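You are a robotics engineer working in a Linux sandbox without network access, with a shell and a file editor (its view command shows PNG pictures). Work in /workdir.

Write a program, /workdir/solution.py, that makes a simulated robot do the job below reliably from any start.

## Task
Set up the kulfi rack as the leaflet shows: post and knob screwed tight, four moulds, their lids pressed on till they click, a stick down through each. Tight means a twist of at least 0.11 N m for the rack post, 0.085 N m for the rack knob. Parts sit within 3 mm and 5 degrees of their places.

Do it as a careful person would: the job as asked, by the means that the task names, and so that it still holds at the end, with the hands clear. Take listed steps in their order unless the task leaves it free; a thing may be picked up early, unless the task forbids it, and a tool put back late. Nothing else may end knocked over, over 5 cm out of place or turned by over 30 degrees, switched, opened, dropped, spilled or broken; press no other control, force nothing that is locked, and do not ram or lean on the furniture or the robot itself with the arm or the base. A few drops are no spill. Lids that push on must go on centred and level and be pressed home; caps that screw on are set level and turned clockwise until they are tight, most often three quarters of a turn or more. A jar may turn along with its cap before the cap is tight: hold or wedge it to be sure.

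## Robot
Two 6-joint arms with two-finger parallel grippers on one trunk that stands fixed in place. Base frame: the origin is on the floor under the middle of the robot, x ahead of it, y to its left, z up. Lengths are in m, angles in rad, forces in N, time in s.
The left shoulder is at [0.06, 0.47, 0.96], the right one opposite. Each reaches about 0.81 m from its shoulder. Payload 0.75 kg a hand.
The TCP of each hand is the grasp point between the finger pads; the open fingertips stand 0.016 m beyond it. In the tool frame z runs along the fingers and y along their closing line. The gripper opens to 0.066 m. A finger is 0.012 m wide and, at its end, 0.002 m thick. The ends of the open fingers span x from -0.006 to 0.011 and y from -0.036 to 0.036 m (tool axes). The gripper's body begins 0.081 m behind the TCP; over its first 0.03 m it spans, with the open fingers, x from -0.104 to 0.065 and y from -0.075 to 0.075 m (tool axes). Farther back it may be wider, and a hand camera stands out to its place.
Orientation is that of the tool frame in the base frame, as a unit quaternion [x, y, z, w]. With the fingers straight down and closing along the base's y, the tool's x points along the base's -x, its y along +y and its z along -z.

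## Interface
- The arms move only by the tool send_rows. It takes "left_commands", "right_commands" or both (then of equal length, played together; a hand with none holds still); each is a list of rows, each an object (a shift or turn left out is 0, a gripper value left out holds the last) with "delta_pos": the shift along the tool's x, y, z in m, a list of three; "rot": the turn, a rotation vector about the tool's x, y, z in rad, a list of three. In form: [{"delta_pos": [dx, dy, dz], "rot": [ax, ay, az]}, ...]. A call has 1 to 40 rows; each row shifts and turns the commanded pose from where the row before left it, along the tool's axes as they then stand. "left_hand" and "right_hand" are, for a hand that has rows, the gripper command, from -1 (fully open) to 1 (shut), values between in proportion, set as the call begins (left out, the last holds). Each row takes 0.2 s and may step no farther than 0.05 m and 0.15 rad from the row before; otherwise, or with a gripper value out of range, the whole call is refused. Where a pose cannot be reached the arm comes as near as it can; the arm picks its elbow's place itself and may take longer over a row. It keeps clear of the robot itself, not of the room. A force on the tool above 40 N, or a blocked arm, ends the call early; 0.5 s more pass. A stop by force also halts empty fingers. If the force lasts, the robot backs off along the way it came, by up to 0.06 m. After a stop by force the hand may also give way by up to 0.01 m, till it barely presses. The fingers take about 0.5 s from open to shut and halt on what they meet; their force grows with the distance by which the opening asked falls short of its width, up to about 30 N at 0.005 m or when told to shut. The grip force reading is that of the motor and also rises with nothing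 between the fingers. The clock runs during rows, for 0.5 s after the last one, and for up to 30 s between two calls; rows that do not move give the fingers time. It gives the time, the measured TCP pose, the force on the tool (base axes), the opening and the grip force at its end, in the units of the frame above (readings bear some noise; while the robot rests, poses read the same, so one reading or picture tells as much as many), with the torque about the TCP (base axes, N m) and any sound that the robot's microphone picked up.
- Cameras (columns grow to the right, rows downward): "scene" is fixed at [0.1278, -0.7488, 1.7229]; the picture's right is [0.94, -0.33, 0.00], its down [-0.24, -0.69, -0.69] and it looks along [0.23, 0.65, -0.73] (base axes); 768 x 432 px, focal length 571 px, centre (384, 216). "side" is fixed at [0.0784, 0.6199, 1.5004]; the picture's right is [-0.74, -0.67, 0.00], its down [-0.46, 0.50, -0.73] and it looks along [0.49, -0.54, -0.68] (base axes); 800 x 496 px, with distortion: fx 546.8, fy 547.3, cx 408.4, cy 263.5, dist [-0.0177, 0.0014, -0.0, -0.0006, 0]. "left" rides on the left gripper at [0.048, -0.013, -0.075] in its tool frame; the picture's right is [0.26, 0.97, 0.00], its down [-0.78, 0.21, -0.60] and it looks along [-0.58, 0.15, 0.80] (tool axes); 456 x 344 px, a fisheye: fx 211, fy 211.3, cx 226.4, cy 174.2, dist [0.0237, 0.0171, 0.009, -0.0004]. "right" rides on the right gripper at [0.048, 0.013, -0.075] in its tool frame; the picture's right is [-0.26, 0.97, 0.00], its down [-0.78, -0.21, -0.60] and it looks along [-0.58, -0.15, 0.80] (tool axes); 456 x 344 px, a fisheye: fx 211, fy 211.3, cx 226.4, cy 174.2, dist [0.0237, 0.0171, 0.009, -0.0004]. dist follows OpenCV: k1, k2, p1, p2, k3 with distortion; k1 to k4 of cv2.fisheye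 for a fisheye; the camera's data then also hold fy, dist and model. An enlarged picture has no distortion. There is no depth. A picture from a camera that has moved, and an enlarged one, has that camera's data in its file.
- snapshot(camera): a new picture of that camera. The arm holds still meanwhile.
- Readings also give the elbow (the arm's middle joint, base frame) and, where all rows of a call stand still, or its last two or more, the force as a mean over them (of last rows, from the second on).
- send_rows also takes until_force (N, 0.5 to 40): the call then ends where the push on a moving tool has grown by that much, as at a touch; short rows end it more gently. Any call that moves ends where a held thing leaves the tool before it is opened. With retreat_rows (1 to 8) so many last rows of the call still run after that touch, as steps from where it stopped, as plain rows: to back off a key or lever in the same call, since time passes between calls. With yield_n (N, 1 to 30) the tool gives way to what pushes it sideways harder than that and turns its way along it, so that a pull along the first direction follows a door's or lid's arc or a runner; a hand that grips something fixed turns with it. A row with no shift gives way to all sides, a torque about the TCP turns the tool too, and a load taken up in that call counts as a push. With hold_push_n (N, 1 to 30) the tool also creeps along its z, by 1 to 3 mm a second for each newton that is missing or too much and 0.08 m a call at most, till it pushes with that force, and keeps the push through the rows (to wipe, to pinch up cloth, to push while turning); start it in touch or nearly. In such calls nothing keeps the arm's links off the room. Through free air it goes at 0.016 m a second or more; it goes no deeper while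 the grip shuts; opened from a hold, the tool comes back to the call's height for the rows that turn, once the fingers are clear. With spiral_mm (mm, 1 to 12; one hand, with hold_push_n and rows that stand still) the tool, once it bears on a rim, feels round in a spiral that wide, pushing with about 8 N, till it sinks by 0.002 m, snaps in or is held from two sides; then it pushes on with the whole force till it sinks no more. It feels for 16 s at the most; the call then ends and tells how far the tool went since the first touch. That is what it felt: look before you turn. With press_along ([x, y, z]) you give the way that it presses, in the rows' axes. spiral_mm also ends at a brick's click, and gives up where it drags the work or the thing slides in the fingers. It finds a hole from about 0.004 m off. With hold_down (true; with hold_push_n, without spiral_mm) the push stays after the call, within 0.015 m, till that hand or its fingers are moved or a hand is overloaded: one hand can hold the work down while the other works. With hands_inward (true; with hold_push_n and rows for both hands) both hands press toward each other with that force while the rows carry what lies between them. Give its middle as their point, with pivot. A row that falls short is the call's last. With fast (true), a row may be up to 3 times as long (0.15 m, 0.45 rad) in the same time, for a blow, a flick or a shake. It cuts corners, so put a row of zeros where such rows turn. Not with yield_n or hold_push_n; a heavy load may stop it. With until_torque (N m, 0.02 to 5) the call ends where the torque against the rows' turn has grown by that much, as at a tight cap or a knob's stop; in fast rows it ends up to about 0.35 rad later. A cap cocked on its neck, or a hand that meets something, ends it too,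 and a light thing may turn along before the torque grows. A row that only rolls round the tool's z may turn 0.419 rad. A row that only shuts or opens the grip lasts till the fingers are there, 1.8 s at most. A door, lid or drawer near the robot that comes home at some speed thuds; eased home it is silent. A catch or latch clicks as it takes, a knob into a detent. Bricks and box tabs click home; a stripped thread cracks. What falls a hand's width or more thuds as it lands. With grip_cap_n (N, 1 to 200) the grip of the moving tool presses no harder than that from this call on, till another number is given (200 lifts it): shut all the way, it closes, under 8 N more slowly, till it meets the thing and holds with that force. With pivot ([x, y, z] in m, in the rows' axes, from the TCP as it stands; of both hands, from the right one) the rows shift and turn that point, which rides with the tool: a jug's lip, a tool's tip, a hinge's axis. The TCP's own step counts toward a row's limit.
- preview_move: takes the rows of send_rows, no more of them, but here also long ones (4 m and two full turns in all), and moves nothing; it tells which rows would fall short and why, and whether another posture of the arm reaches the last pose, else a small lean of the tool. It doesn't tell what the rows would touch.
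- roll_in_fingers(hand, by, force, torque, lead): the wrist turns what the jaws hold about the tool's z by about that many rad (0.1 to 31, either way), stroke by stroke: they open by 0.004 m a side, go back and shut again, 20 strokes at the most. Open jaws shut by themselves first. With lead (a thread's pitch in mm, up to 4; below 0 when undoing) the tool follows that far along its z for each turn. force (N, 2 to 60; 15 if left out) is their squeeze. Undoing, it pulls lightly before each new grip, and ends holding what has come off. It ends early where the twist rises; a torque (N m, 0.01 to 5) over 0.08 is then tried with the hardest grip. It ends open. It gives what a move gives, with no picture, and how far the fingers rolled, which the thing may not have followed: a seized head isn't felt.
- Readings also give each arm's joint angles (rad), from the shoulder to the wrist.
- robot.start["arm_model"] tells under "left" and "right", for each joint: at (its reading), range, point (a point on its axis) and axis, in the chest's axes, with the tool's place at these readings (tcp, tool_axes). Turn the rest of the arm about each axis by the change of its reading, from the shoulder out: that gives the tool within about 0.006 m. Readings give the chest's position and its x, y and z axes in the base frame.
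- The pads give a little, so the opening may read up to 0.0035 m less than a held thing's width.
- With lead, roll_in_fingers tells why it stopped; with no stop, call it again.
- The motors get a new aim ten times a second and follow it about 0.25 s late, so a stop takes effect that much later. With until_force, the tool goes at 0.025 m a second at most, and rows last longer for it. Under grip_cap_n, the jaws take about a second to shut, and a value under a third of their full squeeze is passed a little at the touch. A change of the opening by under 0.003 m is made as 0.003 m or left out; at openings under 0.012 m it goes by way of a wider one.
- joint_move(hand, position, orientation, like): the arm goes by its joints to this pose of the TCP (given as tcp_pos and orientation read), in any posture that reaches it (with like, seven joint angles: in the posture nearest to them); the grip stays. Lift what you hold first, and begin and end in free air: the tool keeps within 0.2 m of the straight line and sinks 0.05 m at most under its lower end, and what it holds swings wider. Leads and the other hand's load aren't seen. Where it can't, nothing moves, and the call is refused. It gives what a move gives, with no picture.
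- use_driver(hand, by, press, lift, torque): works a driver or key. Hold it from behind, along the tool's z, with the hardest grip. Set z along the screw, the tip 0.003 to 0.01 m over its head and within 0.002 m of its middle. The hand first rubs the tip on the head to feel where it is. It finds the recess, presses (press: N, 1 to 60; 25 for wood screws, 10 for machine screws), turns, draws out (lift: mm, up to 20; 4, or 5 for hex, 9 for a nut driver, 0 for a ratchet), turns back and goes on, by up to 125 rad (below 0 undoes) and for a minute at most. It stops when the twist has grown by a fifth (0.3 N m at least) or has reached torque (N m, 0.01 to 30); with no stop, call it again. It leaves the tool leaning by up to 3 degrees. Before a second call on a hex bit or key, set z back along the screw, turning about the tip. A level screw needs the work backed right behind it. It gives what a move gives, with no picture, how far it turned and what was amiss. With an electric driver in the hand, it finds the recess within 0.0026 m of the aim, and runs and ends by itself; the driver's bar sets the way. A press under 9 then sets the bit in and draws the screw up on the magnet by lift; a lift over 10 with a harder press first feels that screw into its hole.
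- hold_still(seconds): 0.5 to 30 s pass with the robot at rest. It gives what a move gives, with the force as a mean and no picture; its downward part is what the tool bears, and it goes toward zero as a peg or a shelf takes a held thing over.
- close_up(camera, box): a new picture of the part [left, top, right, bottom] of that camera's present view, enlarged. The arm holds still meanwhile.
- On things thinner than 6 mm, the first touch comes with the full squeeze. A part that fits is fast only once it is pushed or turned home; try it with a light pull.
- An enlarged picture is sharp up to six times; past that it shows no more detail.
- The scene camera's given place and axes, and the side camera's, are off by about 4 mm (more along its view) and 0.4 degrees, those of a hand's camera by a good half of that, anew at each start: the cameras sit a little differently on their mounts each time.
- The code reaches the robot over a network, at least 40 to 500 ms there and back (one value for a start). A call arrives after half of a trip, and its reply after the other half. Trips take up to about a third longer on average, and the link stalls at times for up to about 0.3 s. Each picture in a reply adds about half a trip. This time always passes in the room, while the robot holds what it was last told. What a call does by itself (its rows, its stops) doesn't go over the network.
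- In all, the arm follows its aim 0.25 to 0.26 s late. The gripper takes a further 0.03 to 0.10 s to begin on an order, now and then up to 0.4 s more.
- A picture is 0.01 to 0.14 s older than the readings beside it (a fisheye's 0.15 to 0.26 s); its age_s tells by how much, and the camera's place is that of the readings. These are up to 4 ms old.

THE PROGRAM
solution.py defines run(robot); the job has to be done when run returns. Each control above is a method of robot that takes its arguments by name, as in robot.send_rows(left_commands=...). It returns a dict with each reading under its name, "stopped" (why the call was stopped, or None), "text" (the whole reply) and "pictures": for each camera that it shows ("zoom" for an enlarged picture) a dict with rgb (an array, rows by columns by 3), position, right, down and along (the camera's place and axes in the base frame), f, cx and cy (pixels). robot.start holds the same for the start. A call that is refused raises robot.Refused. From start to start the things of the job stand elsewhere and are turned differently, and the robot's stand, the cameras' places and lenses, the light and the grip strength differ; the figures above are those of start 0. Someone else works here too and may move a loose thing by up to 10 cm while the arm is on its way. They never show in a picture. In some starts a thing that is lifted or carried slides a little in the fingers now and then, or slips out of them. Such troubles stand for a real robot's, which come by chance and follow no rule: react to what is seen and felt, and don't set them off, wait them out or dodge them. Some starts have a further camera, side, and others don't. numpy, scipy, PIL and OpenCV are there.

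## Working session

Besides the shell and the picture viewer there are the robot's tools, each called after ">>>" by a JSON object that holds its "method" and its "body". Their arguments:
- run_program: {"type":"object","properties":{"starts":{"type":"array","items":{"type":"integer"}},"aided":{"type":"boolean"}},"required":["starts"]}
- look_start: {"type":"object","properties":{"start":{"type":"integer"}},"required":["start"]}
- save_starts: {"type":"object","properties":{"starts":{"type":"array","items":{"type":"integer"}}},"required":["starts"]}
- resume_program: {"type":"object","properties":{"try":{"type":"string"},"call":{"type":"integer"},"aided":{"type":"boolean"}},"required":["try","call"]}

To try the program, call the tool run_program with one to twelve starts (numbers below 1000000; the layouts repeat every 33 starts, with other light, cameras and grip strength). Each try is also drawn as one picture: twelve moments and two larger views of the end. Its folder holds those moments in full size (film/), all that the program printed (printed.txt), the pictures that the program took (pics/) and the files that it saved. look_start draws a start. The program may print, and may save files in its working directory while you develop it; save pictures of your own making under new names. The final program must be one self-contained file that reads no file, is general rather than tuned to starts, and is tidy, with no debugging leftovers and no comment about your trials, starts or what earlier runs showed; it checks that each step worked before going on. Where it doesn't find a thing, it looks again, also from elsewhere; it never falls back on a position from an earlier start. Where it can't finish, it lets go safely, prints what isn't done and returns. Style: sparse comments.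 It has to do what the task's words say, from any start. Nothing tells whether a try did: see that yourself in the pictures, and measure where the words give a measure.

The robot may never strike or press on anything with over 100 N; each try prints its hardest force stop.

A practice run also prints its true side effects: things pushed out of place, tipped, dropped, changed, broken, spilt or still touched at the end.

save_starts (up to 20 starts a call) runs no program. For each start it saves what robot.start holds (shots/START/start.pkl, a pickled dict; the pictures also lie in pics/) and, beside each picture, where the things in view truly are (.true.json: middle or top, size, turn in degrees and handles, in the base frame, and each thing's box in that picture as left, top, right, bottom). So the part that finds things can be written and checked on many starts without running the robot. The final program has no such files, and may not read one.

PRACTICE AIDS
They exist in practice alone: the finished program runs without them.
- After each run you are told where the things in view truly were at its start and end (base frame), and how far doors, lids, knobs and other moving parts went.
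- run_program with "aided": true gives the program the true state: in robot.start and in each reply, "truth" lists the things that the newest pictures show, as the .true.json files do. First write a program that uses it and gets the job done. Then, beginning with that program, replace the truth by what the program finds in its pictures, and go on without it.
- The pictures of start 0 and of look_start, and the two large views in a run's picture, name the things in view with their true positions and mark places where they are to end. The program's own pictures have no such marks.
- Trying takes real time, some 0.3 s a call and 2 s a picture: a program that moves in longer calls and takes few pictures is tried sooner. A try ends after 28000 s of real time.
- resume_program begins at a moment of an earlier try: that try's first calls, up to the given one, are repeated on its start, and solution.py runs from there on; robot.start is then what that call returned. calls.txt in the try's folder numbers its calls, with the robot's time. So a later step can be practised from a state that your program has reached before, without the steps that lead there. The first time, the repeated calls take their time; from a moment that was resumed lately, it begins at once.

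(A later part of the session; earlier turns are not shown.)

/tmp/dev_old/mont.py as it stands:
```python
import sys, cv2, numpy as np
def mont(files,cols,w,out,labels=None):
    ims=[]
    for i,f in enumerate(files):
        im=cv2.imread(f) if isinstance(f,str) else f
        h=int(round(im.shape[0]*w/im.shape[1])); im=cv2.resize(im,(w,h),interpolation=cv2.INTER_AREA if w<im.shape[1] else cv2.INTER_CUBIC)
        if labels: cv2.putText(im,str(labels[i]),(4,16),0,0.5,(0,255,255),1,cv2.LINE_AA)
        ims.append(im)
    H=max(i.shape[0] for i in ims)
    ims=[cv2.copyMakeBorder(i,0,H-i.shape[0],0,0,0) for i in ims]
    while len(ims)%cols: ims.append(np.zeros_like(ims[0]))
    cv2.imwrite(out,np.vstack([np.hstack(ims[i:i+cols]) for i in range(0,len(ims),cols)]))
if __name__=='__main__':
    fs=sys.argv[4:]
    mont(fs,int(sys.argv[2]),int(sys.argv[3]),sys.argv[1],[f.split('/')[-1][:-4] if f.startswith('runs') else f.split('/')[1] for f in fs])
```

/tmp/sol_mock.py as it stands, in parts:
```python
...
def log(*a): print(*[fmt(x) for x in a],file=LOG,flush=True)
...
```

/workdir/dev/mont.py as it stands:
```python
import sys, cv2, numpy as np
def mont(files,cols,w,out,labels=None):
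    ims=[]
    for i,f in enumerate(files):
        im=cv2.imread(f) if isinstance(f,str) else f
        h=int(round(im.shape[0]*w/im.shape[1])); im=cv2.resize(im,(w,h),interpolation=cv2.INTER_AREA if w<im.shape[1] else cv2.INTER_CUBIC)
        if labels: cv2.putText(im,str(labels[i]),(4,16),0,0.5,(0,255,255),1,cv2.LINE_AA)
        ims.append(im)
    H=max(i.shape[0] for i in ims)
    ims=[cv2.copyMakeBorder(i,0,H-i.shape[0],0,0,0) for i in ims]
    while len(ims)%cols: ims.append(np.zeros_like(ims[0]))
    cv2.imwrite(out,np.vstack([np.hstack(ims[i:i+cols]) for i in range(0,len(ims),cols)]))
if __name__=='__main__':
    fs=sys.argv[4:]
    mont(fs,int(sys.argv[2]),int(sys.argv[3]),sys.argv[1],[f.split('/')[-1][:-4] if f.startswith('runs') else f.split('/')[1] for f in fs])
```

>>> {"method": "run_program", "body": {"starts": [33,35,36,42,43,48,53,56,60,62,64,144], "aided": true}}

```text
start 33: the program ran to its end; ended at 1029 s after 581 calls; force stops 0; side effects: none; picture: runs/023_start33/film.png
truly, at the start (base frame, m): kulfi mould middle [0.486, 0.13, 0.775], turned -90.0 degrees; bamboo stick middle [0.579, -0.2, 0.809], turned -90.0 degrees; kulfi mould middle [0.486, 0.205, 0.775], turned -90.0 degrees; bamboo stick middle [0.579, -0.235, 0.809], turned -90.0 degrees; kulfi mould middle [0.486, 0.28, 0.775], turned -90.0 degrees; bamboo stick middle [0.579, -0.27, 0.809], turned -90.0 degrees; kulfi mould middle [0.486, 0.355, 0.775], turned -90.0 degrees; bamboo stick middle [0.579, -0.305, 0.809], turned -90.0 degrees; rack post middle [0.354, 0.18, 0.796], turned -90.0 degrees; rack knob middle [0.32, 0.293, 0.757], turned 126.0 degrees; mould lid middle [0.36, -0.067, 0.753], turned -95.0 degrees; mould lid middle [0.525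, -0.241, 0.753], turned 152.0 degrees; mould lid middle [0.57, -0.376, 0.753], turned -75.0 degrees; mould lid middle [0.656, -0.266, 0.751], turned -172.0 degrees; kulfi rack middle [0.519, -0.02, 0.794], turned -90.0 degrees; green parts board middle [0.469, -0.02, 0.756], turned -90.0 degrees
truly, at the end (base frame, m): kulfi mould middle [0.357, -0.067, 0.804], turned -168.0 degrees; bamboo stick middle [0.336, -0.139, 0.827], turned -104.0 degrees; kulfi mould middle [0.41, -0.159, 0.804], turned 29.0 degrees; bamboo stick middle [0.41, -0.16, 0.827], turned -30.0 degrees; kulfi mould middle [0.335, -0.139, 0.804], turned 52.0 degrees; bamboo stick middle [0.357, -0.066, 0.827], turned -138.0 degrees; kulfi mould middle [0.43, -0.089, 0.804], turned 137.0 degrees; bamboo stick middle [0.43, -0.088, 0.828], turned -55.0 degrees; rack post middle [0.383, -0.113, 0.893], turned -76.0 degrees; rack knob middle [0.383, -0.113, 0.953], turned -160.0 degrees; mould lid middle [0.357, -0.067, 0.853], turned -98.0 degrees; mould lid middle [0.41, -0.159, 0.853], turned -145.0 degrees; mould lid middle [0.43, -0.089, 0.853], turned -17.0 degrees; mould lid middle [0.335, -0.139, 0.853], turned -168.0 degrees; kulfi rack middle [0.383, -0.113, 0.794], turned -16.0 degrees
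The kulfi rack is set up.

start 35: the program ran to its end; ended at 1094 s after 624 calls; force stops 0; side effects: none; picture: runs/023_start35/film.png
truly, at the start (base frame, m): kulfi mould middle [0.486, 0.13, 0.775], turned -90.0 degrees; bamboo stick middle [0.579, -0.2, 0.809], turned -90.0 degrees; kulfi mould middle [0.486, 0.205, 0.775], turned -90.0 degrees; bamboo stick middle [0.579, -0.235, 0.809], turned -90.0 degrees; kulfi mould middle [0.486, 0.28, 0.775], turned -90.0 degrees; bamboo stick middle [0.579, -0.27, 0.809], turned -90.0 degrees; kulfi mould middle [0.486, 0.355, 0.775], turned -90.0 degrees; bamboo stick middle [0.579, -0.305, 0.809], turned -90.0 degrees; rack post middle [0.354, 0.18, 0.796], turned -90.0 degrees; rack knob middle [0.314, 0.331, 0.757], turned 60.0 degrees; mould lid middle [0.395, -0.002, 0.753], turned -40.0 degrees; mould lid middle [0.637, -0.25, 0.753], turned 41.0 degrees; mould lid middle [0.513, -0.354, 0.753], turned -77.0 degrees; mould lid middle [0.339, -0.299, 0.753], turned 59.0 degrees; kulfi rack middle [0.519, -0.02, 0.794], turned -90.0 degrees; green parts board middle [0.469, -0.02, 0.756], turned -90.0 degrees
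truly, at the end (base frame, m): kulfi mould middle [0.393, -0.048, 0.804], turned -164.0 degrees; bamboo stick middle [0.366, -0.154, 0.827], turned 14.0 degrees; kulfi mould middle [0.327, -0.086, 0.804], turned -72.0 degrees; bamboo stick middle [0.327, -0.085, 0.828], turned -168.0 degrees; kulfi mould middle [0.365, -0.153, 0.804], turned -2.0 degrees; bamboo stick middle [0.431, -0.116, 0.827], turned 43.0 degrees; kulfi mould middle [0.43, -0.115, 0.804], turned 103.0 degrees; bamboo stick middle [0.393, -0.048, 0.827], turned -164.0 degrees; rack post middle [0.378, -0.1, 0.893], turned 61.0 degrees; rack knob middle [0.378, -0.1, 0.953], turned -120.0 degrees; mould lid middle [0.393, -0.048, 0.853], turned -157.0 degrees; mould lid middle [0.365, -0.153, 0.853], turned 118.0 degrees; mould lid middle [0.43, -0.115, 0.853], turned -23.0 degrees; mould lid middle [0.327, -0.086, 0.853], turned -44.0 degrees; kulfi rack middle [0.378, -0.1, 0.794], turned 31.0 degrees
The kulfi rack is set up.

start 36: the program ran to its end; ended at 1016 s after 584 calls; force stops 0; side effects: none; picture: runs/023_start36/film.png
truly, at the start (base frame, m): kulfi mould middle [0.436, 0.13, 0.775], turned -90.0 degrees; bamboo stick middle [0.529, -0.2, 0.809], turned -90.0 degrees; kulfi mould middle [0.436, 0.205, 0.775], turned -90.0 degrees; bamboo stick middle [0.529, -0.235, 0.809], turned -90.0 degrees; kulfi mould middle [0.436, 0.28, 0.775], turned -90.0 degrees; bamboo stick middle [0.529, -0.27, 0.809], turned -90.0 degrees; kulfi mould middle [0.436, 0.355, 0.775], turned -90.0 degrees; bamboo stick middle [0.529, -0.305, 0.809], turned -90.0 degrees; rack post middle [0.304, 0.18, 0.796], turned -90.0 degrees; rack knob middle [0.27, 0.277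, 0.757], turned 28.0 degrees; mould lid middle [0.442, -0.226, 0.753], turned -99.0 degrees; mould lid middle [0.424, -0.384, 0.753], turned 153.0 degrees; mould lid middle [0.612, -0.172, 0.749], turned 100.0 degrees; mould lid middle [0.321, -0.071, 0.753], turned -9.0 degrees; kulfi rack middle [0.469, -0.02, 0.794], turned -90.0 degrees; green parts board middle [0.419, -0.02, 0.756], turned -90.0 degrees
truly, at the end (base frame, m): kulfi mould middle [0.291, -0.07, 0.804], turned -63.0 degrees; bamboo stick middle [0.36, -0.035, 0.827], turned -41.0 degrees; kulfi mould middle [0.359, -0.036, 0.804], turned 161.0 degrees; bamboo stick middle [0.392, -0.104, 0.828], turned -67.0 degrees; kulfi mould middle [0.392, -0.105, 0.804], turned 101.0 degrees; bamboo stick middle [0.291, -0.069, 0.827], turned -168.0 degrees; kulfi mould middle [0.326, -0.139, 0.804], turned -17.0 degrees; bamboo stick middle [0.326, -0.138, 0.827], turned -24.0 degrees; rack post middle [0.342, -0.087, 0.893], turned -34.0 degrees; rack knob middle [0.342, -0.087, 0.953], turned 131.0 degrees; mould lid middle [0.359, -0.036, 0.853], turned 141.0 degrees; mould lid middle [0.392, -0.105, 0.853], turned -172.0 degrees; mould lid middle [0.326, -0.139, 0.853], turned 123.0 degrees; mould lid middle [0.291, -0.07, 0.853], turned -11.0 degrees; kulfi rack middle [0.342, -0.087, 0.794], turned 27.0 degrees
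The kulfi rack is set up.

start 42: the program ran to its end; ended at 553 s after 317 calls; force stops 0; side effects: none; picture: runs/023_start42/film.png
truly, at the start (base frame, m): kulfi mould middle [0.536, -0.02, 0.775], turned -90.0 degrees; bamboo stick middle [0.629, -0.35, 0.809], turned -90.0 degrees; kulfi mould middle [0.536, 0.055, 0.775], turned -90.0 degrees; bamboo stick middle [0.629, -0.385, 0.809], turned -90.0 degrees; kulfi mould middle [0.536, 0.13, 0.775], turned -90.0 degrees; bamboo stick middle [0.629, -0.42, 0.809], turned -90.0 degrees; kulfi mould middle [0.536, 0.205, 0.775], turned -90.0 degrees; bamboo stick middle [0.629, -0.455, 0.809], turned -90.0 degrees; rack post middle [0.404, 0.03, 0.796], turned -90.0 degrees; rack knob middle [0.373, 0.112, 0.757], turned 137.0 degrees; mould lid middle [0.598, -0.552, 0.753], turned -33.0 degrees; mould lid middle [0.397, -0.229, 0.753], turned -131.0 degrees; mould lid middle [0.393, -0.04, 0.753], turned 140.0 degrees; mould lid middle [0.71, -0.453, 0.749], turned 80.0 degrees; kulfi rack middle [0.569, -0.17, 0.794], turned -90.0 degrees; green parts board middle [0.519, -0.17, 0.756], turned -90.0 degrees
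truly, at the end (base frame, m): kulfi mould middle [0.536, -0.02, 0.775], turned -90.0 degrees; bamboo stick middle [0.629, -0.35, 0.809], turned -90.0 degrees; kulfi mould middle [0.435, -0.089, 0.804], turned -146.0 degrees; bamboo stick middle [0.629, -0.385, 0.809], turned -90.0 degrees; kulfi mould middle [0.48, -0.152, 0.804], turned 118.0 degrees; bamboo stick middle [0.629, -0.42, 0.809], turned -90.0 degrees; kulfi mould middle [0.416, -0.193, 0.804], turned -11.0 degrees; bamboo stick middle [0.629, -0.455, 0.809], turned -90.0 degrees; rack post middle [0.426, -0.142, 0.893], turned -55.0 degrees; rack knob middle [0.426, -0.142, 0.953], turned -158.0 degrees; mould lid middle [0.598, -0.552, 0.753], turned -33.0 degrees; mould lid middle [0.401, -0.34, 0.753], turned 169.0 degrees; mould lid middle [0.456, -0.419, 0.753], turned -41.0 degrees; mould lid middle [0.71, -0.453, 0.749], turned 80.0 degrees; kulfi rack middle [0.426, -0.142, 0.794], turned -56.0 degrees
Stopped, as no way to take a mould. Not done: mould 4, lid 1, lid 2, lid 3, lid 4, stick 1, stick 2, stick 3, stick 4

start 43: the program ran to its end; ended at 1044 s after 592 calls; force stops 0; side effects: none; picture: runs/023_start43/film.png
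truly, at the start (base frame, m): kulfi mould middle [0.436, 0.08, 0.775], turned -90.0 degrees; bamboo stick middle [0.529, -0.25, 0.809], turned -90.0 degrees; kulfi mould middle [0.436, 0.155, 0.775], turned -90.0 degrees; bamboo stick middle [0.529, -0.285, 0.809], turned -90.0 degrees; kulfi mould middle [0.436, 0.23, 0.775], turned -90.0 degrees; bamboo stick middle [0.529, -0.32, 0.809], turned -90.0 degrees; kulfi mould middle [0.436, 0.305, 0.775], turned -90.0 degrees; bamboo stick middle [0.529, -0.355, 0.809], turned -90.0 degrees; rack post middle [0.304, 0.13, 0.796], turned -90.0 degrees; rack knob middle [0.59, 0.069, 0.757], turned 56.0 degrees; mould lid middle [0.608, -0.299, 0.75], turned 103.0 degrees; mould lid middle [0.27, -0.16, 0.753], turned -138.0 degrees; mould lid middle [0.258, -0.346, 0.753], turned -16.0 degrees; mould lid middle [0.585, -0.208, 0.753], turned -75.0 degrees; kulfi rack middle [0.469, -0.07, 0.794], turned -90.0 degrees; green parts board middle [0.419, -0.07, 0.756], turned -90.0 degrees
truly, at the end (base frame, m): kulfi mould middle [0.394, -0.047, 0.804], turned -162.0 degrees; bamboo stick middle [0.434, -0.112, 0.828], turned 80.0 degrees; kulfi mould middle [0.33, -0.089, 0.804], turned -77.0 degrees; bamboo stick middle [0.394, -0.047, 0.827], turned 166.0 degrees; kulfi mould middle [0.434, -0.112, 0.804], turned 108.0 degrees; bamboo stick middle [0.33, -0.089, 0.828], turned 112.0 degrees; kulfi mould middle [0.372, -0.154, 0.804], turned -1.0 degrees; bamboo stick middle [0.372, -0.153, 0.828], turned -12.0 degrees; rack post middle [0.383, -0.1, 0.893], turned 78.0 degrees; rack knob middle [0.383, -0.1, 0.953], turned -165.0 degrees; mould lid middle [0.372, -0.154, 0.853], turned 180.0 degrees; mould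 lid middle [0.434, -0.112, 0.853], turned 18.0 degrees; mould lid middle [0.33, -0.089, 0.853], turned -167.0 degrees; mould lid middle [0.394, -0.047, 0.853], turned -69.0 degrees; kulfi rack middle [0.383, -0.1, 0.794], turned 33.0 degrees
The kulfi rack is set up.

start 48: the program ran to its end; ended at 1245 s after 586 calls; force stops 0; side effects: none; picture: runs/023_start48/film.png
truly, at the start (base frame, m): kulfi mould middle [0.386, 0.08, 0.775], turned -90.0 degrees; bamboo stick middle [0.479, -0.25, 0.809], turned -90.0 degrees; kulfi mould middle [0.386, 0.155, 0.775], turned -90.0 degrees; bamboo stick middle [0.479, -0.285, 0.809], turned -90.0 degrees; kulfi mould middle [0.386, 0.23, 0.775], turned -90.0 degrees; bamboo stick middle [0.479, -0.32, 0.809], turned -90.0 degrees; kulfi mould middle [0.386, 0.305, 0.775], turned -90.0 degrees; bamboo stick middle [0.479, -0.355, 0.809], turned -90.0 degrees; rack post middle [0.254, 0.13, 0.796], turned -90.0 degrees; rack knob middle [0.532, 0.046, 0.757], turned -58.0 degrees; mould lid middle [0.293, -0.028, 0.753], turned 59.0 degrees; mould lid middle [0.249, -0.134, 0.753], turned -86.0 degrees; mould lid middle [0.505, -0.403, 0.753], turned -158.0 degrees; mould lid middle [0.408, -0.344, 0.753], turned -66.0 degrees; kulfi rack middle [0.419, -0.07, 0.794], turned -90.0 degrees; green parts board middle [0.369, -0.07, 0.756], turned -90.0 degrees
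truly, at the end (base frame, m): kulfi mould middle [0.333, -0.075, 0.804], turned -74.0 degrees; bamboo stick middle [0.437, -0.1, 0.827], turned -84.0 degrees; kulfi mould middle [0.398, -0.034, 0.804], turned 175.0 degrees; bamboo stick middle [0.397, -0.033, 0.828], turned 159.0 degrees; kulfi mould middle [0.372, -0.14, 0.804], turned 6.0 degrees; bamboo stick middle [0.333, -0.075, 0.827], turned -148.0 degrees; kulfi mould middle [0.437, -0.101, 0.804], turned 75.0 degrees; bamboo stick middle [0.372, -0.139, 0.827], turned -67.0 degrees; rack post middle [0.385, -0.087, 0.893], turned 75.0 degrees; rack knob middle [0.385, -0.087, 0.953], turned 78.0 degrees; mould lid middle [0.437, -0.101, 0.853], turned 139.0 degrees; mould lid middle [0.333, -0.075, 0.853], turned -174.0 degrees; mould lid middle [0.398, -0.034, 0.853], turned 87.0 degrees; mould lid middle [0.372, -0.14, 0.853], turned 83.0 degrees; kulfi rack middle [0.385, -0.087, 0.794], turned 31.0 degrees; stock pot lid middle [0.704, -0.6, 0.944], turned -78.0 degrees
The kulfi rack is set up.

start 53: the program ran to its end; ended at 650 s after 379 calls; force stops 2, the hardest at 44 N; side effects: none; picture: runs/023_start53/film.png
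truly, at the start (base frame, m): kulfi mould middle [0.386, 0.13, 0.775], turned -90.0 degrees; bamboo stick middle [0.479, -0.2, 0.809], turned -90.0 degrees; kulfi mould middle [0.386, 0.205, 0.775], turned -90.0 degrees; bamboo stick middle [0.479, -0.235, 0.809], turned -90.0 degrees; kulfi mould middle [0.386, 0.28, 0.775], turned -90.0 degrees; bamboo stick middle [0.479, -0.27, 0.809], turned -90.0 degrees; kulfi mould middle [0.386, 0.355, 0.775], turned -90.0 degrees; bamboo stick middle [0.479, -0.305, 0.809], turned -90.0 degrees; rack post middle [0.254, 0.18, 0.796], turned -90.0 degrees; rack knob middle [0.481, 0.329, 0.757], turned 51.0 degrees; mould lid middle [0.408, -0.388, 0.753], turned 42.0 degrees; mould lid middle [0.555, -0.277, 0.751], turned 92.0 degrees; mould lid middle [0.337, -0.229, 0.753], turned 78.0 degrees; mould lid middle [0.244, -0.019, 0.753], turned 109.0 degrees; kulfi rack middle [0.419, -0.02, 0.794], turned -90.0 degrees; green parts board middle [0.369, -0.02, 0.756], turned -90.0 degrees
truly, at the end (base frame, m): kulfi mould middle [0.386, 0.13, 0.775], turned -90.0 degrees; bamboo stick middle [0.479, -0.2, 0.809], turned -90.0 degrees; kulfi mould middle [0.395, 0.167, 0.77], turned 8.0 degrees; bamboo stick middle [0.479, -0.235, 0.809], turned -90.0 degrees; kulfi mould middle [0.415, -0.098, 0.804], turned -175.0 degrees; bamboo stick middle [0.479, -0.27, 0.809], turned -90.0 degrees; kulfi mould middle [0.375, -0.034, 0.804], turned 166.0 degrees; bamboo stick middle [0.479, -0.305, 0.809], turned -90.0 degrees; rack post middle [0.363, -0.086, 0.893], turned -134.0 degrees; rack knob middle [0.363, -0.086, 0.953], turned 83.0 degrees; mould lid middle [0.408, -0.388, 0.753], turned 42.0 degrees; mould lid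 middle [0.556, -0.277, 0.751], turned 92.0 degrees; mould lid middle [0.337, -0.229, 0.753], turned 78.0 degrees; mould lid middle [0.244, -0.019, 0.753], turned 109.0 degrees; kulfi rack middle [0.363, -0.086, 0.794], turned -149.0 degrees; stock pot lid middle [0.704, -0.55, 0.944], turned -78.0 degrees
Stopped, as a mould is not to be found. Not done: mould 3, mould 4, lid 1, lid 2, lid 3, lid 4, stick 1, stick 2, stick 3, stick 4

start 56: the program ran to its end; ended at 1119 s after 664 calls; force stops 0; side effects: none; picture: runs/023_start56/film.png
truly, at the start (base frame, m): kulfi mould middle [0.486, 0.03, 0.775], turned -90.0 degrees; bamboo stick middle [0.579, -0.3, 0.809], turned -90.0 degrees; kulfi mould middle [0.486, 0.105, 0.775], turned -90.0 degrees; bamboo stick middle [0.579, -0.335, 0.809], turned -90.0 degrees; kulfi mould middle [0.486, 0.18, 0.775], turned -90.0 degrees; bamboo stick middle [0.579, -0.37, 0.809], turned -90.0 degrees; kulfi mould middle [0.486, 0.255, 0.775], turned -90.0 degrees; bamboo stick middle [0.579, -0.405, 0.809], turned -90.0 degrees; rack post middle [0.354, 0.08, 0.796], turned -90.0 degrees; rack knob middle [0.602, 0.156, 0.757], turned -165.0 degrees; mould lid middle [0.57, -0.479, 0.753], turned 162.0 degrees; mould lid middle [0.656, -0.353, 0.751], turned -129.0 degrees; mould lid middle [0.359, -0.038, 0.753], turned 95.0 degrees; mould lid middle [0.659, -0.139, 0.75], turned 113.0 degrees; kulfi rack middle [0.519, -0.12, 0.794], turned -90.0 degrees; green parts board middle [0.469, -0.12, 0.756], turned -90.0 degrees
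truly, at the end (base frame, m): kulfi mould middle [0.351, -0.066, 0.804], turned -149.0 degrees; bamboo stick middle [0.426, -0.086, 0.828], turned 45.0 degrees; kulfi mould middle [0.426, -0.085, 0.804], turned 151.0 degrees; bamboo stick middle [0.333, -0.138, 0.827], turned -39.0 degrees; kulfi mould middle [0.408, -0.157, 0.804], turned 62.0 degrees; bamboo stick middle [0.352, -0.067, 0.827], turned -41.0 degrees; kulfi mould middle [0.333, -0.138, 0.804], turned -33.0 degrees; bamboo stick middle [0.407, -0.157, 0.827], turned 22.0 degrees; rack post middle [0.38, -0.111, 0.893], turned 2.0 degrees; rack knob middle [0.38, -0.111, 0.953], turned -103.0 degrees; mould lid middle [0.426, -0.085, 0.853], turned -121.0 degrees; mould lid middle [0.333, -0.138, 0.853], turned -143.0 degrees; mould lid middle [0.351, -0.066, 0.853], turned -46.0 degrees; mould lid middle [0.408, -0.157, 0.853], turned -140.0 degrees; kulfi rack middle [0.38, -0.111, 0.794], turned -14.0 degrees
The kulfi rack is set up.

start 60: the program ran to its end; ended at 1252 s after 575 calls; force stops 0; side effects: none; picture: runs/023_start60/film.png
truly, at the start (base frame, m): kulfi mould middle [0.436, 0.08, 0.775], turned -90.0 degrees; bamboo stick middle [0.529, -0.25, 0.809], turned -90.0 degrees; kulfi mould middle [0.436, 0.155, 0.775], turned -90.0 degrees; bamboo stick middle [0.529, -0.285, 0.809], turned -90.0 degrees; kulfi mould middle [0.436, 0.23, 0.775], turned -90.0 degrees; bamboo stick middle [0.529, -0.32, 0.809], turned -90.0 degrees; kulfi mould middle [0.436, 0.305, 0.775], turned -90.0 degrees; bamboo stick middle [0.529, -0.355, 0.809], turned -90.0 degrees; rack post middle [0.304, 0.13, 0.796], turned -90.0 degrees; rack knob middle [0.267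, 0.261, 0.757], turned 100.0 degrees; mould lid middle [0.525, -0.444, 0.753], turned -143.0 degrees; mould lid middle [0.361, -0.353, 0.753], turned 111.0 degrees; mould lid middle [0.536, 0.06, 0.753], turned 58.0 degrees; mould lid middle [0.33, -0.184, 0.753], turned -96.0 degrees; kulfi rack middle [0.469, -0.07, 0.794], turned -90.0 degrees; green parts board middle [0.419, -0.07, 0.756], turned -90.0 degrees
truly, at the end (base frame, m): kulfi mould middle [0.279, -0.07, 0.804], turned -106.0 degrees; bamboo stick middle [0.345, -0.033, 0.827], turned -46.0 degrees; kulfi mould middle [0.345, -0.034, 0.804], turned 174.0 degrees; bamboo stick middle [0.382, -0.102, 0.827], turned -40.0 degrees; kulfi mould middle [0.382, -0.101, 0.804], turned 142.0 degrees; bamboo stick middle [0.279, -0.069, 0.827], turned -150.0 degrees; kulfi mould middle [0.315, -0.138, 0.804], turned -16.0 degrees; bamboo stick middle [0.316, -0.137, 0.827], turned -23.0 degrees; rack post middle [0.33, -0.086, 0.893], turned 75.0 degrees; rack knob middle [0.33, -0.086, 0.953], turned -80.0 degrees; mould lid middle [0.345, -0.034, 0.853], turned 107.0 degrees; mould lid middle [0.279, -0.07, 0.853], turned 6.0 degrees; mould lid middle [0.382, -0.101, 0.853], turned 51.0 degrees; mould lid middle [0.315, -0.138, 0.853], turned -100.0 degrees; kulfi rack middle [0.33, -0.086, 0.794], turned 29.0 degrees
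The kulfi rack is set up.

start 62: the program ran to its end; ended at 751 s after 365 calls; force stops 0; side effects: none; picture: runs/023_start62/film.png
truly, at the start (base frame, m): kulfi mould middle [0.436, 0.08, 0.775], turned -90.0 degrees; bamboo stick middle [0.529, -0.25, 0.809], turned -90.0 degrees; kulfi mould middle [0.436, 0.155, 0.775], turned -90.0 degrees; bamboo stick middle [0.529, -0.285, 0.809], turned -90.0 degrees; kulfi mould middle [0.436, 0.23, 0.775], turned -90.0 degrees; bamboo stick middle [0.529, -0.32, 0.809], turned -90.0 degrees; kulfi mould middle [0.436, 0.305, 0.775], turned -90.0 degrees; bamboo stick middle [0.529, -0.355, 0.809], turned -90.0 degrees; rack post middle [0.304, 0.13, 0.796], turned -90.0 degrees; rack knob middle [0.563, 0.172, 0.757], turned 35.0 degrees; mould lid middle [0.447, -0.308, 0.753], turned 174.0 degrees; mould lid middle [0.26, -0.161, 0.753], turned 56.0 degrees; mould lid middle [0.525, -0.433, 0.753], turned -164.0 degrees; mould lid middle [0.33, -0.06, 0.753], turned 107.0 degrees; kulfi rack middle [0.469, -0.07, 0.794], turned -90.0 degrees; green parts board middle [0.419, -0.07, 0.756], turned -90.0 degrees
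truly, at the end (base frame, m): kulfi mould middle [0.338, -0.089, 0.804], turned -74.0 degrees; bamboo stick middle [0.529, -0.25, 0.809], turned -90.0 degrees; kulfi mould middle [0.405, -0.051, 0.804], turned -177.0 degrees; bamboo stick middle [0.529, -0.285, 0.809], turned -90.0 degrees; kulfi mould middle [0.378, -0.155, 0.804], turned -15.0 degrees; bamboo stick middle [0.529, -0.32, 0.809], turned -90.0 degrees; kulfi mould middle [0.443, -0.116, 0.804], turned 71.0 degrees; bamboo stick middle [0.529, -0.355, 0.809], turned -90.0 degrees; rack post middle [0.391, -0.102, 0.893], turned 60.0 degrees; rack knob middle [0.391, -0.102, 0.953], turned -174.0 degrees; mould lid middle [0.447, -0.308, 0.753], turned 174.0 degrees; mould lid middle [0.26, -0.161, 0.753], turned 56.0 degrees; mould lid middle [0.443, -0.116, 0.853], turned -108.0 degrees; mould lid middle [0.282, -0.259, 0.753], turned 123.0 degrees; kulfi rack middle [0.391, -0.102, 0.794], turned 30.0 degrees
Stopped, as it found no way there; nothing moved. Not done: lid 2, lid 3, lid 4, stick 1, stick 2, stick 3, stick 4

start 64: the program ran to its end; ended at 1016 s after 552 calls; force stops 0; side effects: none; picture: runs/023_start64/film.png
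truly, at the start (base frame, m): kulfi mould middle [0.436, 0.03, 0.775], turned -90.0 degrees; bamboo stick middle [0.529, -0.3, 0.809], turned -90.0 degrees; kulfi mould middle [0.436, 0.105, 0.775], turned -90.0 degrees; bamboo stick middle [0.529, -0.335, 0.809], turned -90.0 degrees; kulfi mould middle [0.436, 0.18, 0.775], turned -90.0 degrees; bamboo stick middle [0.529, -0.37, 0.809], turned -90.0 degrees; kulfi mould middle [0.436, 0.255, 0.775], turned -90.0 degrees; bamboo stick middle [0.529, -0.405, 0.809], turned -90.0 degrees; rack post middle [0.304, 0.08, 0.796], turned -90.0 degrees; rack knob middle [0.269, -0.015, 0.757], turned 68.0 degrees; mould lid middle [0.392, -0.5, 0.753], turned -38.0 degrees; mould lid middle [0.363, -0.372, 0.753], turned 178.0 degrees; mould lid middle [0.325, -0.105, 0.753], turned 84.0 degrees; mould lid middle [0.341, -0.256, 0.753], turned 34.0 degrees; kulfi rack middle [0.469, -0.12, 0.794], turned -90.0 degrees; green parts board middle [0.419, -0.12, 0.756], turned -90.0 degrees
truly, at the end (base frame, m): kulfi mould middle [0.392, -0.057, 0.804], turned -163.0 degrees; bamboo stick middle [0.392, -0.056, 0.827], turned -61.0 degrees; kulfi mould middle [0.325, -0.097, 0.804], turned -75.0 degrees; bamboo stick middle [0.43, -0.121, 0.828], turned 62.0 degrees; kulfi mould middle [0.364, -0.161, 0.804], turned -3.0 degrees; bamboo stick middle [0.324, -0.096, 0.827], turned 180.0 degrees; kulfi mould middle [0.43, -0.122, 0.804], turned 75.0 degrees; bamboo stick middle [0.364, -0.16, 0.827], turned -15.0 degrees; rack post middle [0.377, -0.11, 0.893], turned 31.0 degrees; rack knob middle [0.377, -0.11, 0.953], turned -142.0 degrees; mould lid middle [0.43, -0.122, 0.853], turned -176.0 degrees; mould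 lid middle [0.325, -0.097, 0.853], turned 71.0 degrees; mould lid middle [0.392, -0.057, 0.853], turned 86.0 degrees; mould lid middle [0.364, -0.161, 0.853], turned -14.0 degrees; kulfi rack middle [0.377, -0.11, 0.794], turned 30.0 degrees; green parts board middle [0.419, -0.12, 0.756], turned -90.0 degrees
The kulfi rack is set up.

start 144: the program ran to its end; ended at 534 s after 321 calls; force stops 0; side effects: none; picture: runs/023_start144/film.png
truly, at the start (base frame, m): kulfi mould middle [0.436, 0.03, 0.775], turned -90.0 degrees; bamboo stick middle [0.529, -0.3, 0.809], turned -90.0 degrees; kulfi mould middle [0.436, 0.105, 0.775], turned -90.0 degrees; bamboo stick middle [0.529, -0.335, 0.809], turned -90.0 degrees; kulfi mould middle [0.436, 0.18, 0.775], turned -90.0 degrees; bamboo stick middle [0.529, -0.37, 0.809], turned -90.0 degrees; kulfi mould middle [0.436, 0.255, 0.775], turned -90.0 degrees; bamboo stick middle [0.529, -0.405, 0.809], turned -90.0 degrees; rack post middle [0.304, 0.08, 0.796], turned -90.0 degrees; rack knob middle [0.28, 0.262, 0.757], turned 83.0 degrees; mould lid middle [0.43, -0.46, 0.753], turned 113.0 degrees; mould lid middle [0.394, -0.365, 0.753], turned 91.0 degrees; mould lid middle [0.593, -0.113, 0.753], turned 70.0 degrees; mould lid middle [0.581, -0.324, 0.753], turned 62.0 degrees; kulfi rack middle [0.469, -0.12, 0.794], turned -90.0 degrees; green parts board middle [0.419, -0.12, 0.756], turned -90.0 degrees
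truly, at the end (base frame, m): kulfi mould middle [0.436, 0.03, 0.775], turned -90.0 degrees; bamboo stick middle [0.529, -0.3, 0.809], turned -90.0 degrees; kulfi mould middle [0.436, 0.105, 0.775], turned -90.0 degrees; bamboo stick middle [0.529, -0.335, 0.809], turned -90.0 degrees; kulfi mould middle [0.436, 0.18, 0.775], turned -90.0 degrees; bamboo stick middle [0.529, -0.37, 0.809], turned -90.0 degrees; kulfi mould middle [0.427, 0.222, 0.769], turned -27.0 degrees; bamboo stick middle [0.529, -0.405, 0.809], turned -90.0 degrees; rack post middle [0.327, -0.101, 0.893], turned -61.0 degrees; rack knob middle [0.327, -0.101, 0.953], turned 82.0 degrees; mould lid middle [0.43, -0.46, 0.753], turned 113.0 degrees; mould lid middle [0.394, -0.365, 0.753], turned 91.0 degrees; mould lid middle [0.593, -0.113, 0.753], turned 70.0 degrees; mould lid middle [0.581, -0.324, 0.753], turned 62.0 degrees; kulfi rack middle [0.327, -0.101, 0.794], turned -151.0 degrees; green parts board middle [0.419, -0.12, 0.756], turned -90.0 degrees
Stopped, as a mould is not to be found. Not done: mould 1, mould 2, mould 3, mould 4, lid 1, lid 2, lid 3, lid 4, stick 1, stick 2, stick 3, stick 4
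```

```bash
cd /workdir; cp solution.py /tmp/sol_023.py; cp -r dev /tmp/dev_023
for d in runs/023_*; do echo "== $d"; grep -E '^##|TROUBLE|MOVED|uncover|heard: (thud|[^s])|stopp' $d/log.txt | grep -B1 -E 'TROUBLE|MOVED|uncover|heard|stopp' | grep -v '^--' | sed -E 's/lag \[[^]]*\]//' | cut -c1-130 | uniq | head -9; done
```

```text
== runs/023_start144
## mould 1 t 316 cpu 15
 . 337 l send 11 [496.5 260.9 820.6]  F [6 -2 1] Tz -0.15 op 0 25 stopped in row 8 (left hand): the held thing left the tool; the 
TROUBLE the left arm stopped: stopped in row 8 (left hand): the held thing left the tool; the commanded pose is now the measured o
TROUBLE a mould is not to be found
== runs/023_start33
## lid 4 t 731 cpu 44
uncover 5.55 5.23
## stick 1 t 782 cpu 48
TROUBLE the fingers missed the stick
== runs/023_start35
## lid 3 t 672 cpu 41
TROUBLE the fingers missed the lid
MOVED lid <[338.7 -311.5 742.0] z[-0.0 -0.0 1.0]>
TROUBLE the lid is not where it was
## lid 4 t 749 cpu 47
uncover inf 3.23
== runs/023_start36
## the knob t 194 cpu 12
MOVED knob <[264.9 271.3 742.1] z[-0.0 0.0 1.0]>
TROUBLE the knob is not where it was
== runs/023_start42
## mould 4 t 531 cpu 29
TROUBLE no way to take a mould
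== runs/023_start43
## lid 4 t 713 cpu 44
TROUBLE the lid did not go in
== runs/023_start48
== runs/023_start53
## mould 2 t 333 cpu 17
 . 373 l send 27 [309.2 -86.3 938.6]  F [0 -2 1] Tz -0.23 op 41.8 33 stops so far: 1, the hardest at 44 N stopped in row 21 (left 
TROUBLE the left arm stopped: stopped in row 21 (left hand): the force on the tool passed its limit at 44 N (the readings are from
 . 394 l send 27 [287.8 -87.1 933.6]  F [-2 6 0] Tz -0.13 op 41.9 33 stops so far: 2, the hardest at 44 N stopped in row 21 (left 
TROUBLE the left arm stopped: stopped in row 21 (left hand): the force on the tool passed its limit at 40 N (the readings are from
## mould 3 t 428 cpu 23
TROUBLE the mould is not where it was
TROUBLE a mould is not to be found
== runs/023_start56
## lid 4 t 734 cpu 45
uncover inf 0.782
## clear stick <[585.2 -335.7 742.0] z[0.0 -0.0 1.0]> right <[360.5 79.4 742.0] z[0.0 -0.0 1.0]> 0.425
TROUBLE the lid did not go in
== runs/023_start60
== runs/023_start62
## the knob t 212 cpu 12
MOVED knob <[428.7 398.2 730.0] z[-0.0 0.0 1.0]>
TROUBLE the knob is not where it was
## lid 2 t 686 cpu 37
TROUBLE the fingers missed the lid
TROUBLE it found no way there; nothing moved
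== runs/023_start64
```

```bash
cd /workdir; cat > dev/ctx.sh <<'EOF'
# ctx.sh RUN PATTERN before after [nth] [width]
f=$(ls /workdir/runs/$1*/log.txt | head -1); n=$(grep -nE "$2" $f | sed -n "${5:-1}p" | cut -d: -f1); sed -n "$((n-$3)),$((n+$4))p" $f | sed -E 's/ z\[-?0.0 -?0.0 1.0\]//g; s/ Tz [-0-9.]+//' | cut -c1-${6:-150}
EOF
sh dev/ctx.sh 023_start144 TROUBLE 12 2; echo; sh dev/ctx.sh 023_start53 TROUBLE 16 14 1 260
```

```text
 . 324 l send 23 open 0.060 [496.7 286.1 824.5] lag [-5 1 -7] F [-15 2 2] op 60.5 0
  go miss [1 0 0 2 2 -3] q [-0.18 0.97 1.11 -0.56 1.39 0.11]
pic 54 l  [2.4 -1.9 3.2] [0.2 0 0] 705 0.68 (mould <[479.0 258.1 774.6] z[1.0 0.003 0.001]> 164 0.63)
 . 327 l send 10 [498.7 272.6 798.2] lag [-4 4 -5] F [-10 3 3] op 60.5 0
pic 55 l  [0.4 -0.3 0.4] [0 0 0] 616 0.67 (mould <[479.0 257.9 774.6] z[1.0 0.003 0.001]> 178 0.62)
 . 329 l send 5 [497.4 264.1 784.4] lag [-5 3 -6] F [-12 4 4] op 60.5 0
 . 330 l send 3 [497 262.4 779.1] lag [-5 4 -6] F [-12 5 4] op 60.5 0
 . 332 l send 2 [498.1 261.6 778.8] lag [-3 4 -8] F [-11 3 3] op 60.5 0
 . 333 l send 2 [496.4 261.5 779.4] lag [-8 4 -24] F [11 -2 -6] op 60.5 0
at grasp [-1.17 0.28 -0.94 -4.88 6.33 -5.58]
 . 334 l send 4 open 0.000 [496.5 260.7 780.5] lag [-8 4 -23] F [11 -3 0] op 42.3 32
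 . 337 l send 11 [496.5 260.9 820.6] lag [-7 3 -45] F [6 -2 1] op 0 25 stopped in row 8 (left hand): the held thing left the tool; the commanded pose 
TROUBLE the left arm stopped: stopped in row 8 (left hand): the held thing left the tool; the commanded pose is now the measured one
 . 338 l sync [497.2 260.6 820.7] lag [-5 2 -15] F [7 -2 -2] op 0 25
 . 340 l send 4 open 0.020 [497.1 260.6 820.6] lag [-5 2 -16] F [7 -1 0] op 20 0

pic 58 l  [0.1 0 0] [0 0 0] 579 0.61 (mould <[420.0 266.8 829.8] z[0.985 0.163 0.063]> 160 0.3)
 . 359 l send 22 [289.2 -72.3 975.2] lag [2 -1 -6] F [-2 6 2] op 41 33
  go miss [-2 1 0 -2 -7 -2] q [-1.43 0.7 1.32 1.34 0.88 -1.65]
pic 59 l  [0.2 -0.2 1.8] [0 0.1 0] 538 0.62 (mould <[292.6 -75.5 959.1] z[-0.002 -0.054 0.999]> 160 0.38)
 . 361 l send 8 [303.1 -76.9 957.8] lag [-1 -3 -5] F [0 -1 4] op 41 33
pic 60 l  [-0.2 -0.6 0.4] [-0.1 0 0] 246 0.52 (mould <[305.2 -81.0 940.4] z[0.003 0.003 1.0]> 155 0.37)
over [-3 -1.7 19] [0.003 0.003 1]
 . 363 l send 4 [304.8 -74.2 950.4] lag [0 -2 -5] F [-1 -1 3] op 41 34
pic 61 l  [0 0.2 0.1] [0 0 0] 261 0.48 (mould <[306.5 -78.0 933.4] z[-0.001 0.003 1.0]> 157 0.31)
over [-1.4 1.3 12] [-0.001 0.003 1]
 . 364 l send 4 [304.6 -74.2 940.8] lag [-1 -2 -6] F [-1 -2 4] op 41 33
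over [-0.28 1.33 1.77] [-0.001 0.002 1]
 . 368 l send 13 [304.6 -83.3 936.3] lag [-1 -10 35] F [-5 9 24] op 41.6 33
pic 62 l  [-0.9 -0.1 0.4] [-0.1 0 0] 270 0.46 (mould <[307.3 -87.2 918.1] z[-0.059 0.045 0.997]> 146 0.21)
pic 63 l  [0.1 0.2 0] [-0.1 0 0] 283 0.58 (mould <[305.9 -87.3 919.0] z[-0.156 -0.064 0.986]> 157 0.42)
 . 373 l send 27 [309.2 -86.3 938.6] lag [1 -16 80] F [0 -2 1] op 41.8 33 stops so far: 1, the hardest at 44 N stopped in row 21 (left hand): the force on the tool passed its limit at 44 N (the readings are from after the stop); the commanded pose is now the m
TROUBLE the left arm stopped: stopped in row 21 (left hand): the force on the tool passed its limit at 44 N (the readings are from after the stop); the commanded pose is now the measured one
 . 374 l sync [308.6 -85.5 938.5] lag [-1 -2 -11] F [1 -12 2] op 41.8 34 stops so far: 1, the hardest at 44 N
 . 376 l send 9 [307.1 -81.1 963] lag [-2 2 -35] F [-2 -1 -8] op 41.6 33 stops so far: 1, the hardest at 44 N
 . 377 r sync [298.5 -419.9 1038] lag [-3 -1 -6] F [-6 -2 -6] op 55.4 0 stops so far: 1, the hardest at 44 N
plan Mould left 0 ((0.3 l))
 . 380 l send 14 [291.3 -72.8 973.9] lag [0 -3 -3] F [-2 -2 4] op 41.6 33 stops so far: 1, the hardest at 44 N
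  go miss [-2 2 1 -6 -9 -4] q [-1.47 0.94 0.87 1.13 1.35 -1.81]
pic 64 l  [0.5 1.2 0.3] [-0.1 -0.1 -0.2] 660 0.56 (mould <[295.1 -75.4 954.8] z[0.115 -0.037 0.993]> 165 0.45)
 . 383 l send 6 [300.7 -73.3 957] lag [-1 0 -6] F [-1 1 3] op 41.5 33 stops so far: 1, the hardest at 44 N
pic 65 l  [0.4 -0.3 0] [0 0 0] 249 0.55 (mould <[305.8 -78.4 938.4] z[0.005 0.002 1.0]> 169 0.46)
over [-2.5 0.9 17] [0.005 0.002 1]
 . 384 l send 3 [302.2 -73.7 950.5] lag [-1 2 -8] F [-2 10 2] op 41.5 33 stops so far: 1, the hardest at 44 N
pic 66 l  [0.1 0 0.3] [0 0 0] 253 0.54 (mould <[305.5 -78.9 932.1] z[0.007 0.002 1.0]> 166 0.45)
over [-3.1 0.5 10.7] [0.007 0.002 1]
 . 386 l send 3 [302.9 -73.5 942.2] lag [-1 1 -5] F [-1 0 3] op 41.5 33 stops so far: 1, the hardest at 44 N
```

```bash
cd /workdir; python3 dev/dbg.py 023_start53 '[57,58,59,61,62,63,66,67]' 4 400; sh dev/ctx.sh 023_start53 '## mould 2' -1 13; grep -E 'rack <' runs/023_start53/log.txt | sed -E 's/.*\(rack (<[^>]*>) ([0-9]+ [0-9.]+).*/\1 \2/' | cut -c1-70 | tail -8
```

```text
  refine rack <[363.0 -95.0 741.7] z[-0.0 0.004 1.0]> (0.16 0.13 0.71 
<[362.9 -95.1 741.3] z[0.001 0.004 1.0]> 374 0.71
<[363.8 -96.8 741.8] z[-0.002 0.003 1.0]> 105 0.82
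<[362.9 -95.2 741.7] z[0.0 0.002 1.0]> 284 0.68
  refine rack <[360.0 -92.3 741.5] z[0.001 0.003 1.0]> (0.69 0.68 0.13
<[359.8 -92.4 741.8] z[-0.0 0.003 1.0]> 313 0.69
<[360.1 -92.7 741.9] z[0.001 0.002 1.0]> 499 0.72
<[359.2 -91.8 741.8] z[-0.001 -0.0 1.0]> 312 0.72dev/ctx.sh: line 2: n--1: arithmetic syntax error in expression (error token is "1")
```

View /tmp/a.png

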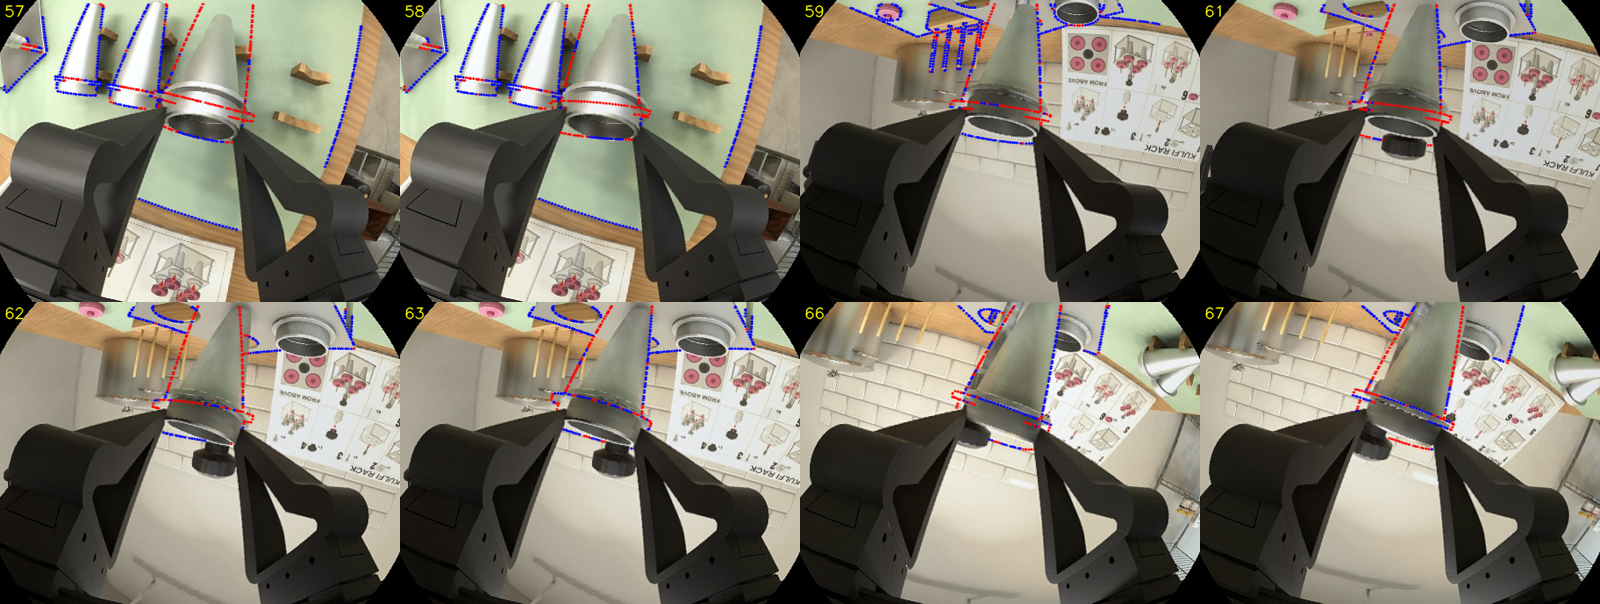

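```bash
cd /workdir; sh dev/ctx.sh 023_start53 '## mould 2' 0 15 | tail -12; echo; sh dev/ctx.sh 023_start33 TROUBLE 10 0; echo;  sh dev/ctx.sh 023_start35 TROUBLE 11 0; echo; sh dev/ctx.sh 023_start62 'missed' 11 2
```

```text
pic 55 l  [-0.3 0 0.2] [0.1 0 0] 581 0.67 (mould <[419.1 272.1 774.5] z[1.0 -0.0 0.002]> 172 0.53)
 . 345 l send 10 [436.5 277.1 801.3] lag [-1 -1 -1] F [1 1 4] op 60.1 0
pic 56 l  [0.2 -0.2 0.5] [-0.1 -0.1 0] 550 0.63 (mould <[419.1 272.2 774.5] z[1.0 -0.0 0.002]> 185 0.5)
 . 347 l send 5 [436 275.1 785] lag [-5 1 -4] F [-9 3 3] op 60.1 0
 . 348 l send 3 [437 274.4 780.1] lag [-5 2 -4] F [-9 4 5] op 60.1 0
at grasp [-0.65 0.45 -0.87 0.01 3.65 2.05]
 . 350 l send 4 open 0.000 [437.6 273.3 780.5] lag [-4 1 -4] F [-4 3 5] op 41 33
 . 353 l send 11 [438 272.3 837.5] lag [-6 1 -22] F [3 -1 -7] op 41 33
pic 57 l  [-0.2 -0.1 -0.4] [0.1 0 0] 585 0.57 (mould <[417.3 268.7 831.6] z[1.0 0.014 -0.013]> 176 0.19)
pic 58 l  [0.1 0 0] [0 0 0] 579 0.61 (mould <[420.0 266.8 829.8] z[0.985 0.163 0.063]> 160 0.3)
 . 359 l send 22 [289.2 -72.3 975.2] lag [2 -1 -6] F [-2 6 2] op 41 33
  go miss [-2 1 0 -2 -7 -2] q [-1.43 0.7 1.32 1.34 0.88 -1.65]

plan Stick right 0.023 ((0.9 r) (0 r) (0.2 r) (0 r))
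 . 792 r send 39 open 0.025 [579.3 -307.5 920.3] lag [-5 -1 -14] F [-13 -1 1] op 24.6 0
  go miss [3 1 2 7 6 11] q [0.07 0.66 1.44 1.08 0.8 -1.67]
pic 157 r  [0.6 -0.5 1.7] [0 0 0] 557 0.73 (stick <[585.7 -301.4 742.0] z[0.019 0.016 1.0]> 57 0.65)
 . 795 r send 9 [583.4 -305.3 887.9] lag [-7 -2 -14] F [-11 -1 3] op 24.6 0
pic 158 r  [-0.4 -0.3 -0.5] [0 0 0] 629 0.74 (stick <[586.2 -301.7 742.2] z[0.016 0.022 1.0]> 99 0.67)
 . 796 r send 4 [585.1 -303.6 873.6] lag [-6 -2 -15] F [-13 -2 2] op 24.6 0
 . 798 r send 2 [585.7 -302.9 872] lag [-6 -2 -14] F [-11 -2 3] op 24.6 0
at grasp [-0.23 -0.18 -0.3 3.66 -5.45 0.27]
 . 799 r send 4 open 0.000 [586.4 -302.7 872.3] lag [-6 -2 -13] F [-7 -2 4] op 1.9 33
TROUBLE the fingers missed the stick

 . 680 r send 29 open 0.035 [339.1 -320.5 822.4] lag [-3 0 -5] F [1 3 5] op 35.2 0
  go miss [0 -2 2 -1 8 0] q [0.65 0.37 2.07 -0.4 0.71 1.74]
pic 130 r  [-1.3 0.4 0.7] [0 -0.1 0.1] 219 0.83 (lid <[339.0 -311.4 742.3]> 107 0.73)
  refine lid <[339.0 -311.4 742.1]> (0.73)
 . 682 r send 9 [339.8 -313.8 792.3] lag [-5 -7 -7] F [-6 -6 4] op 35.2 0
pic 131 r  [-0.2 -0.1 0.1] [0 0 0] 203 0.39 (lid <[339.0 -311.4 742.1]> 117 0)
 . 684 r send 5 [341.3 -309.8 779] lag [-2 -1 -5] F [0 -1 4] op 35.2 0
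 . 686 r send 3 [340.2 -310.5 774.9] lag [-3 -1 -5] F [0 2 5] op 35.2 0
 . 687 r send 2 [339.7 -311.1 773.8] lag [-2 0 -6] F [1 2 3] op 35.2 0
at grasp [0.7 0.2 -0.7 3.4 -7.9 -4.7]
 . 688 r send 4 open 0.000 [339.7 -311.8 773.4] lag [-2 -1 -6] F [-1 1 4] op 0 25
TROUBLE the fingers missed the lid

  go miss [-1 -2 3 -16 8 8] q [0.67 0.44 2.26 1.75 0.6 -2.51]
pic 111 r  [-0.2 -1.9 -0.6] [-0.1 0 0.1] 600 0.6 (lid <[262.8 -164.2 742.1] z[0.0 0.001 1.0]> 106 0.67)
  refine lid <[262.8 -164.2 742.0]> (0.67)
 . 698 r send 8 [264.5 -168.4 803.1] lag [-3 -3 2] F [-6 -4 6] op 35 0 right hand out of reach, approached as far as the arm can: row 6 (row 6: the ar
pic 112 r  [0.1 -0.1 0.2] [0.1 -0.1 0] 548 0.61 (lid <[262.7 -164.2 742.1]> 118 0.71)
 . 700 r send 8 [267.1 -166.1 804] lag [1 0 20] F [-4 -4 6] op 35 0 right hand out of reach, approached as far as the arm can: row 3 (row 3: the arm w
 . 702 r send 9 [267.6 -162.9 805.1] lag [0 3 27] F [-5 -3 6] op 35 0 right hand out of reach, approached as far as the arm can: row 7 (row 7: the arm
 . 705 r send 10 [270.6 -161.8 806.3] lag [1 3 29] F [-4 -4 6] op 35 0
 . 708 r send 10 [272.5 -161.2 805.9] lag [2 4 30] F [-2 -1 5] op 35 0
at grasp [9.8 10 31.7 53.8 -32.7 -21]
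 . 710 r send 4 open 0.000 [271.9 -161.3 805.6] lag [2 4 29] F [-4 -2 4] op 0 21
TROUBLE the fingers missed the lid
 . 711 l sync [436.5 -12.9 940.5] lag [-1 -1 -19] F [6 -6 -1] op 65.5 0
 . 712 r sync [275.3 -159.4 806.2] lag [-4 -4 -3] F [-6 -3 6] op 0 21
```

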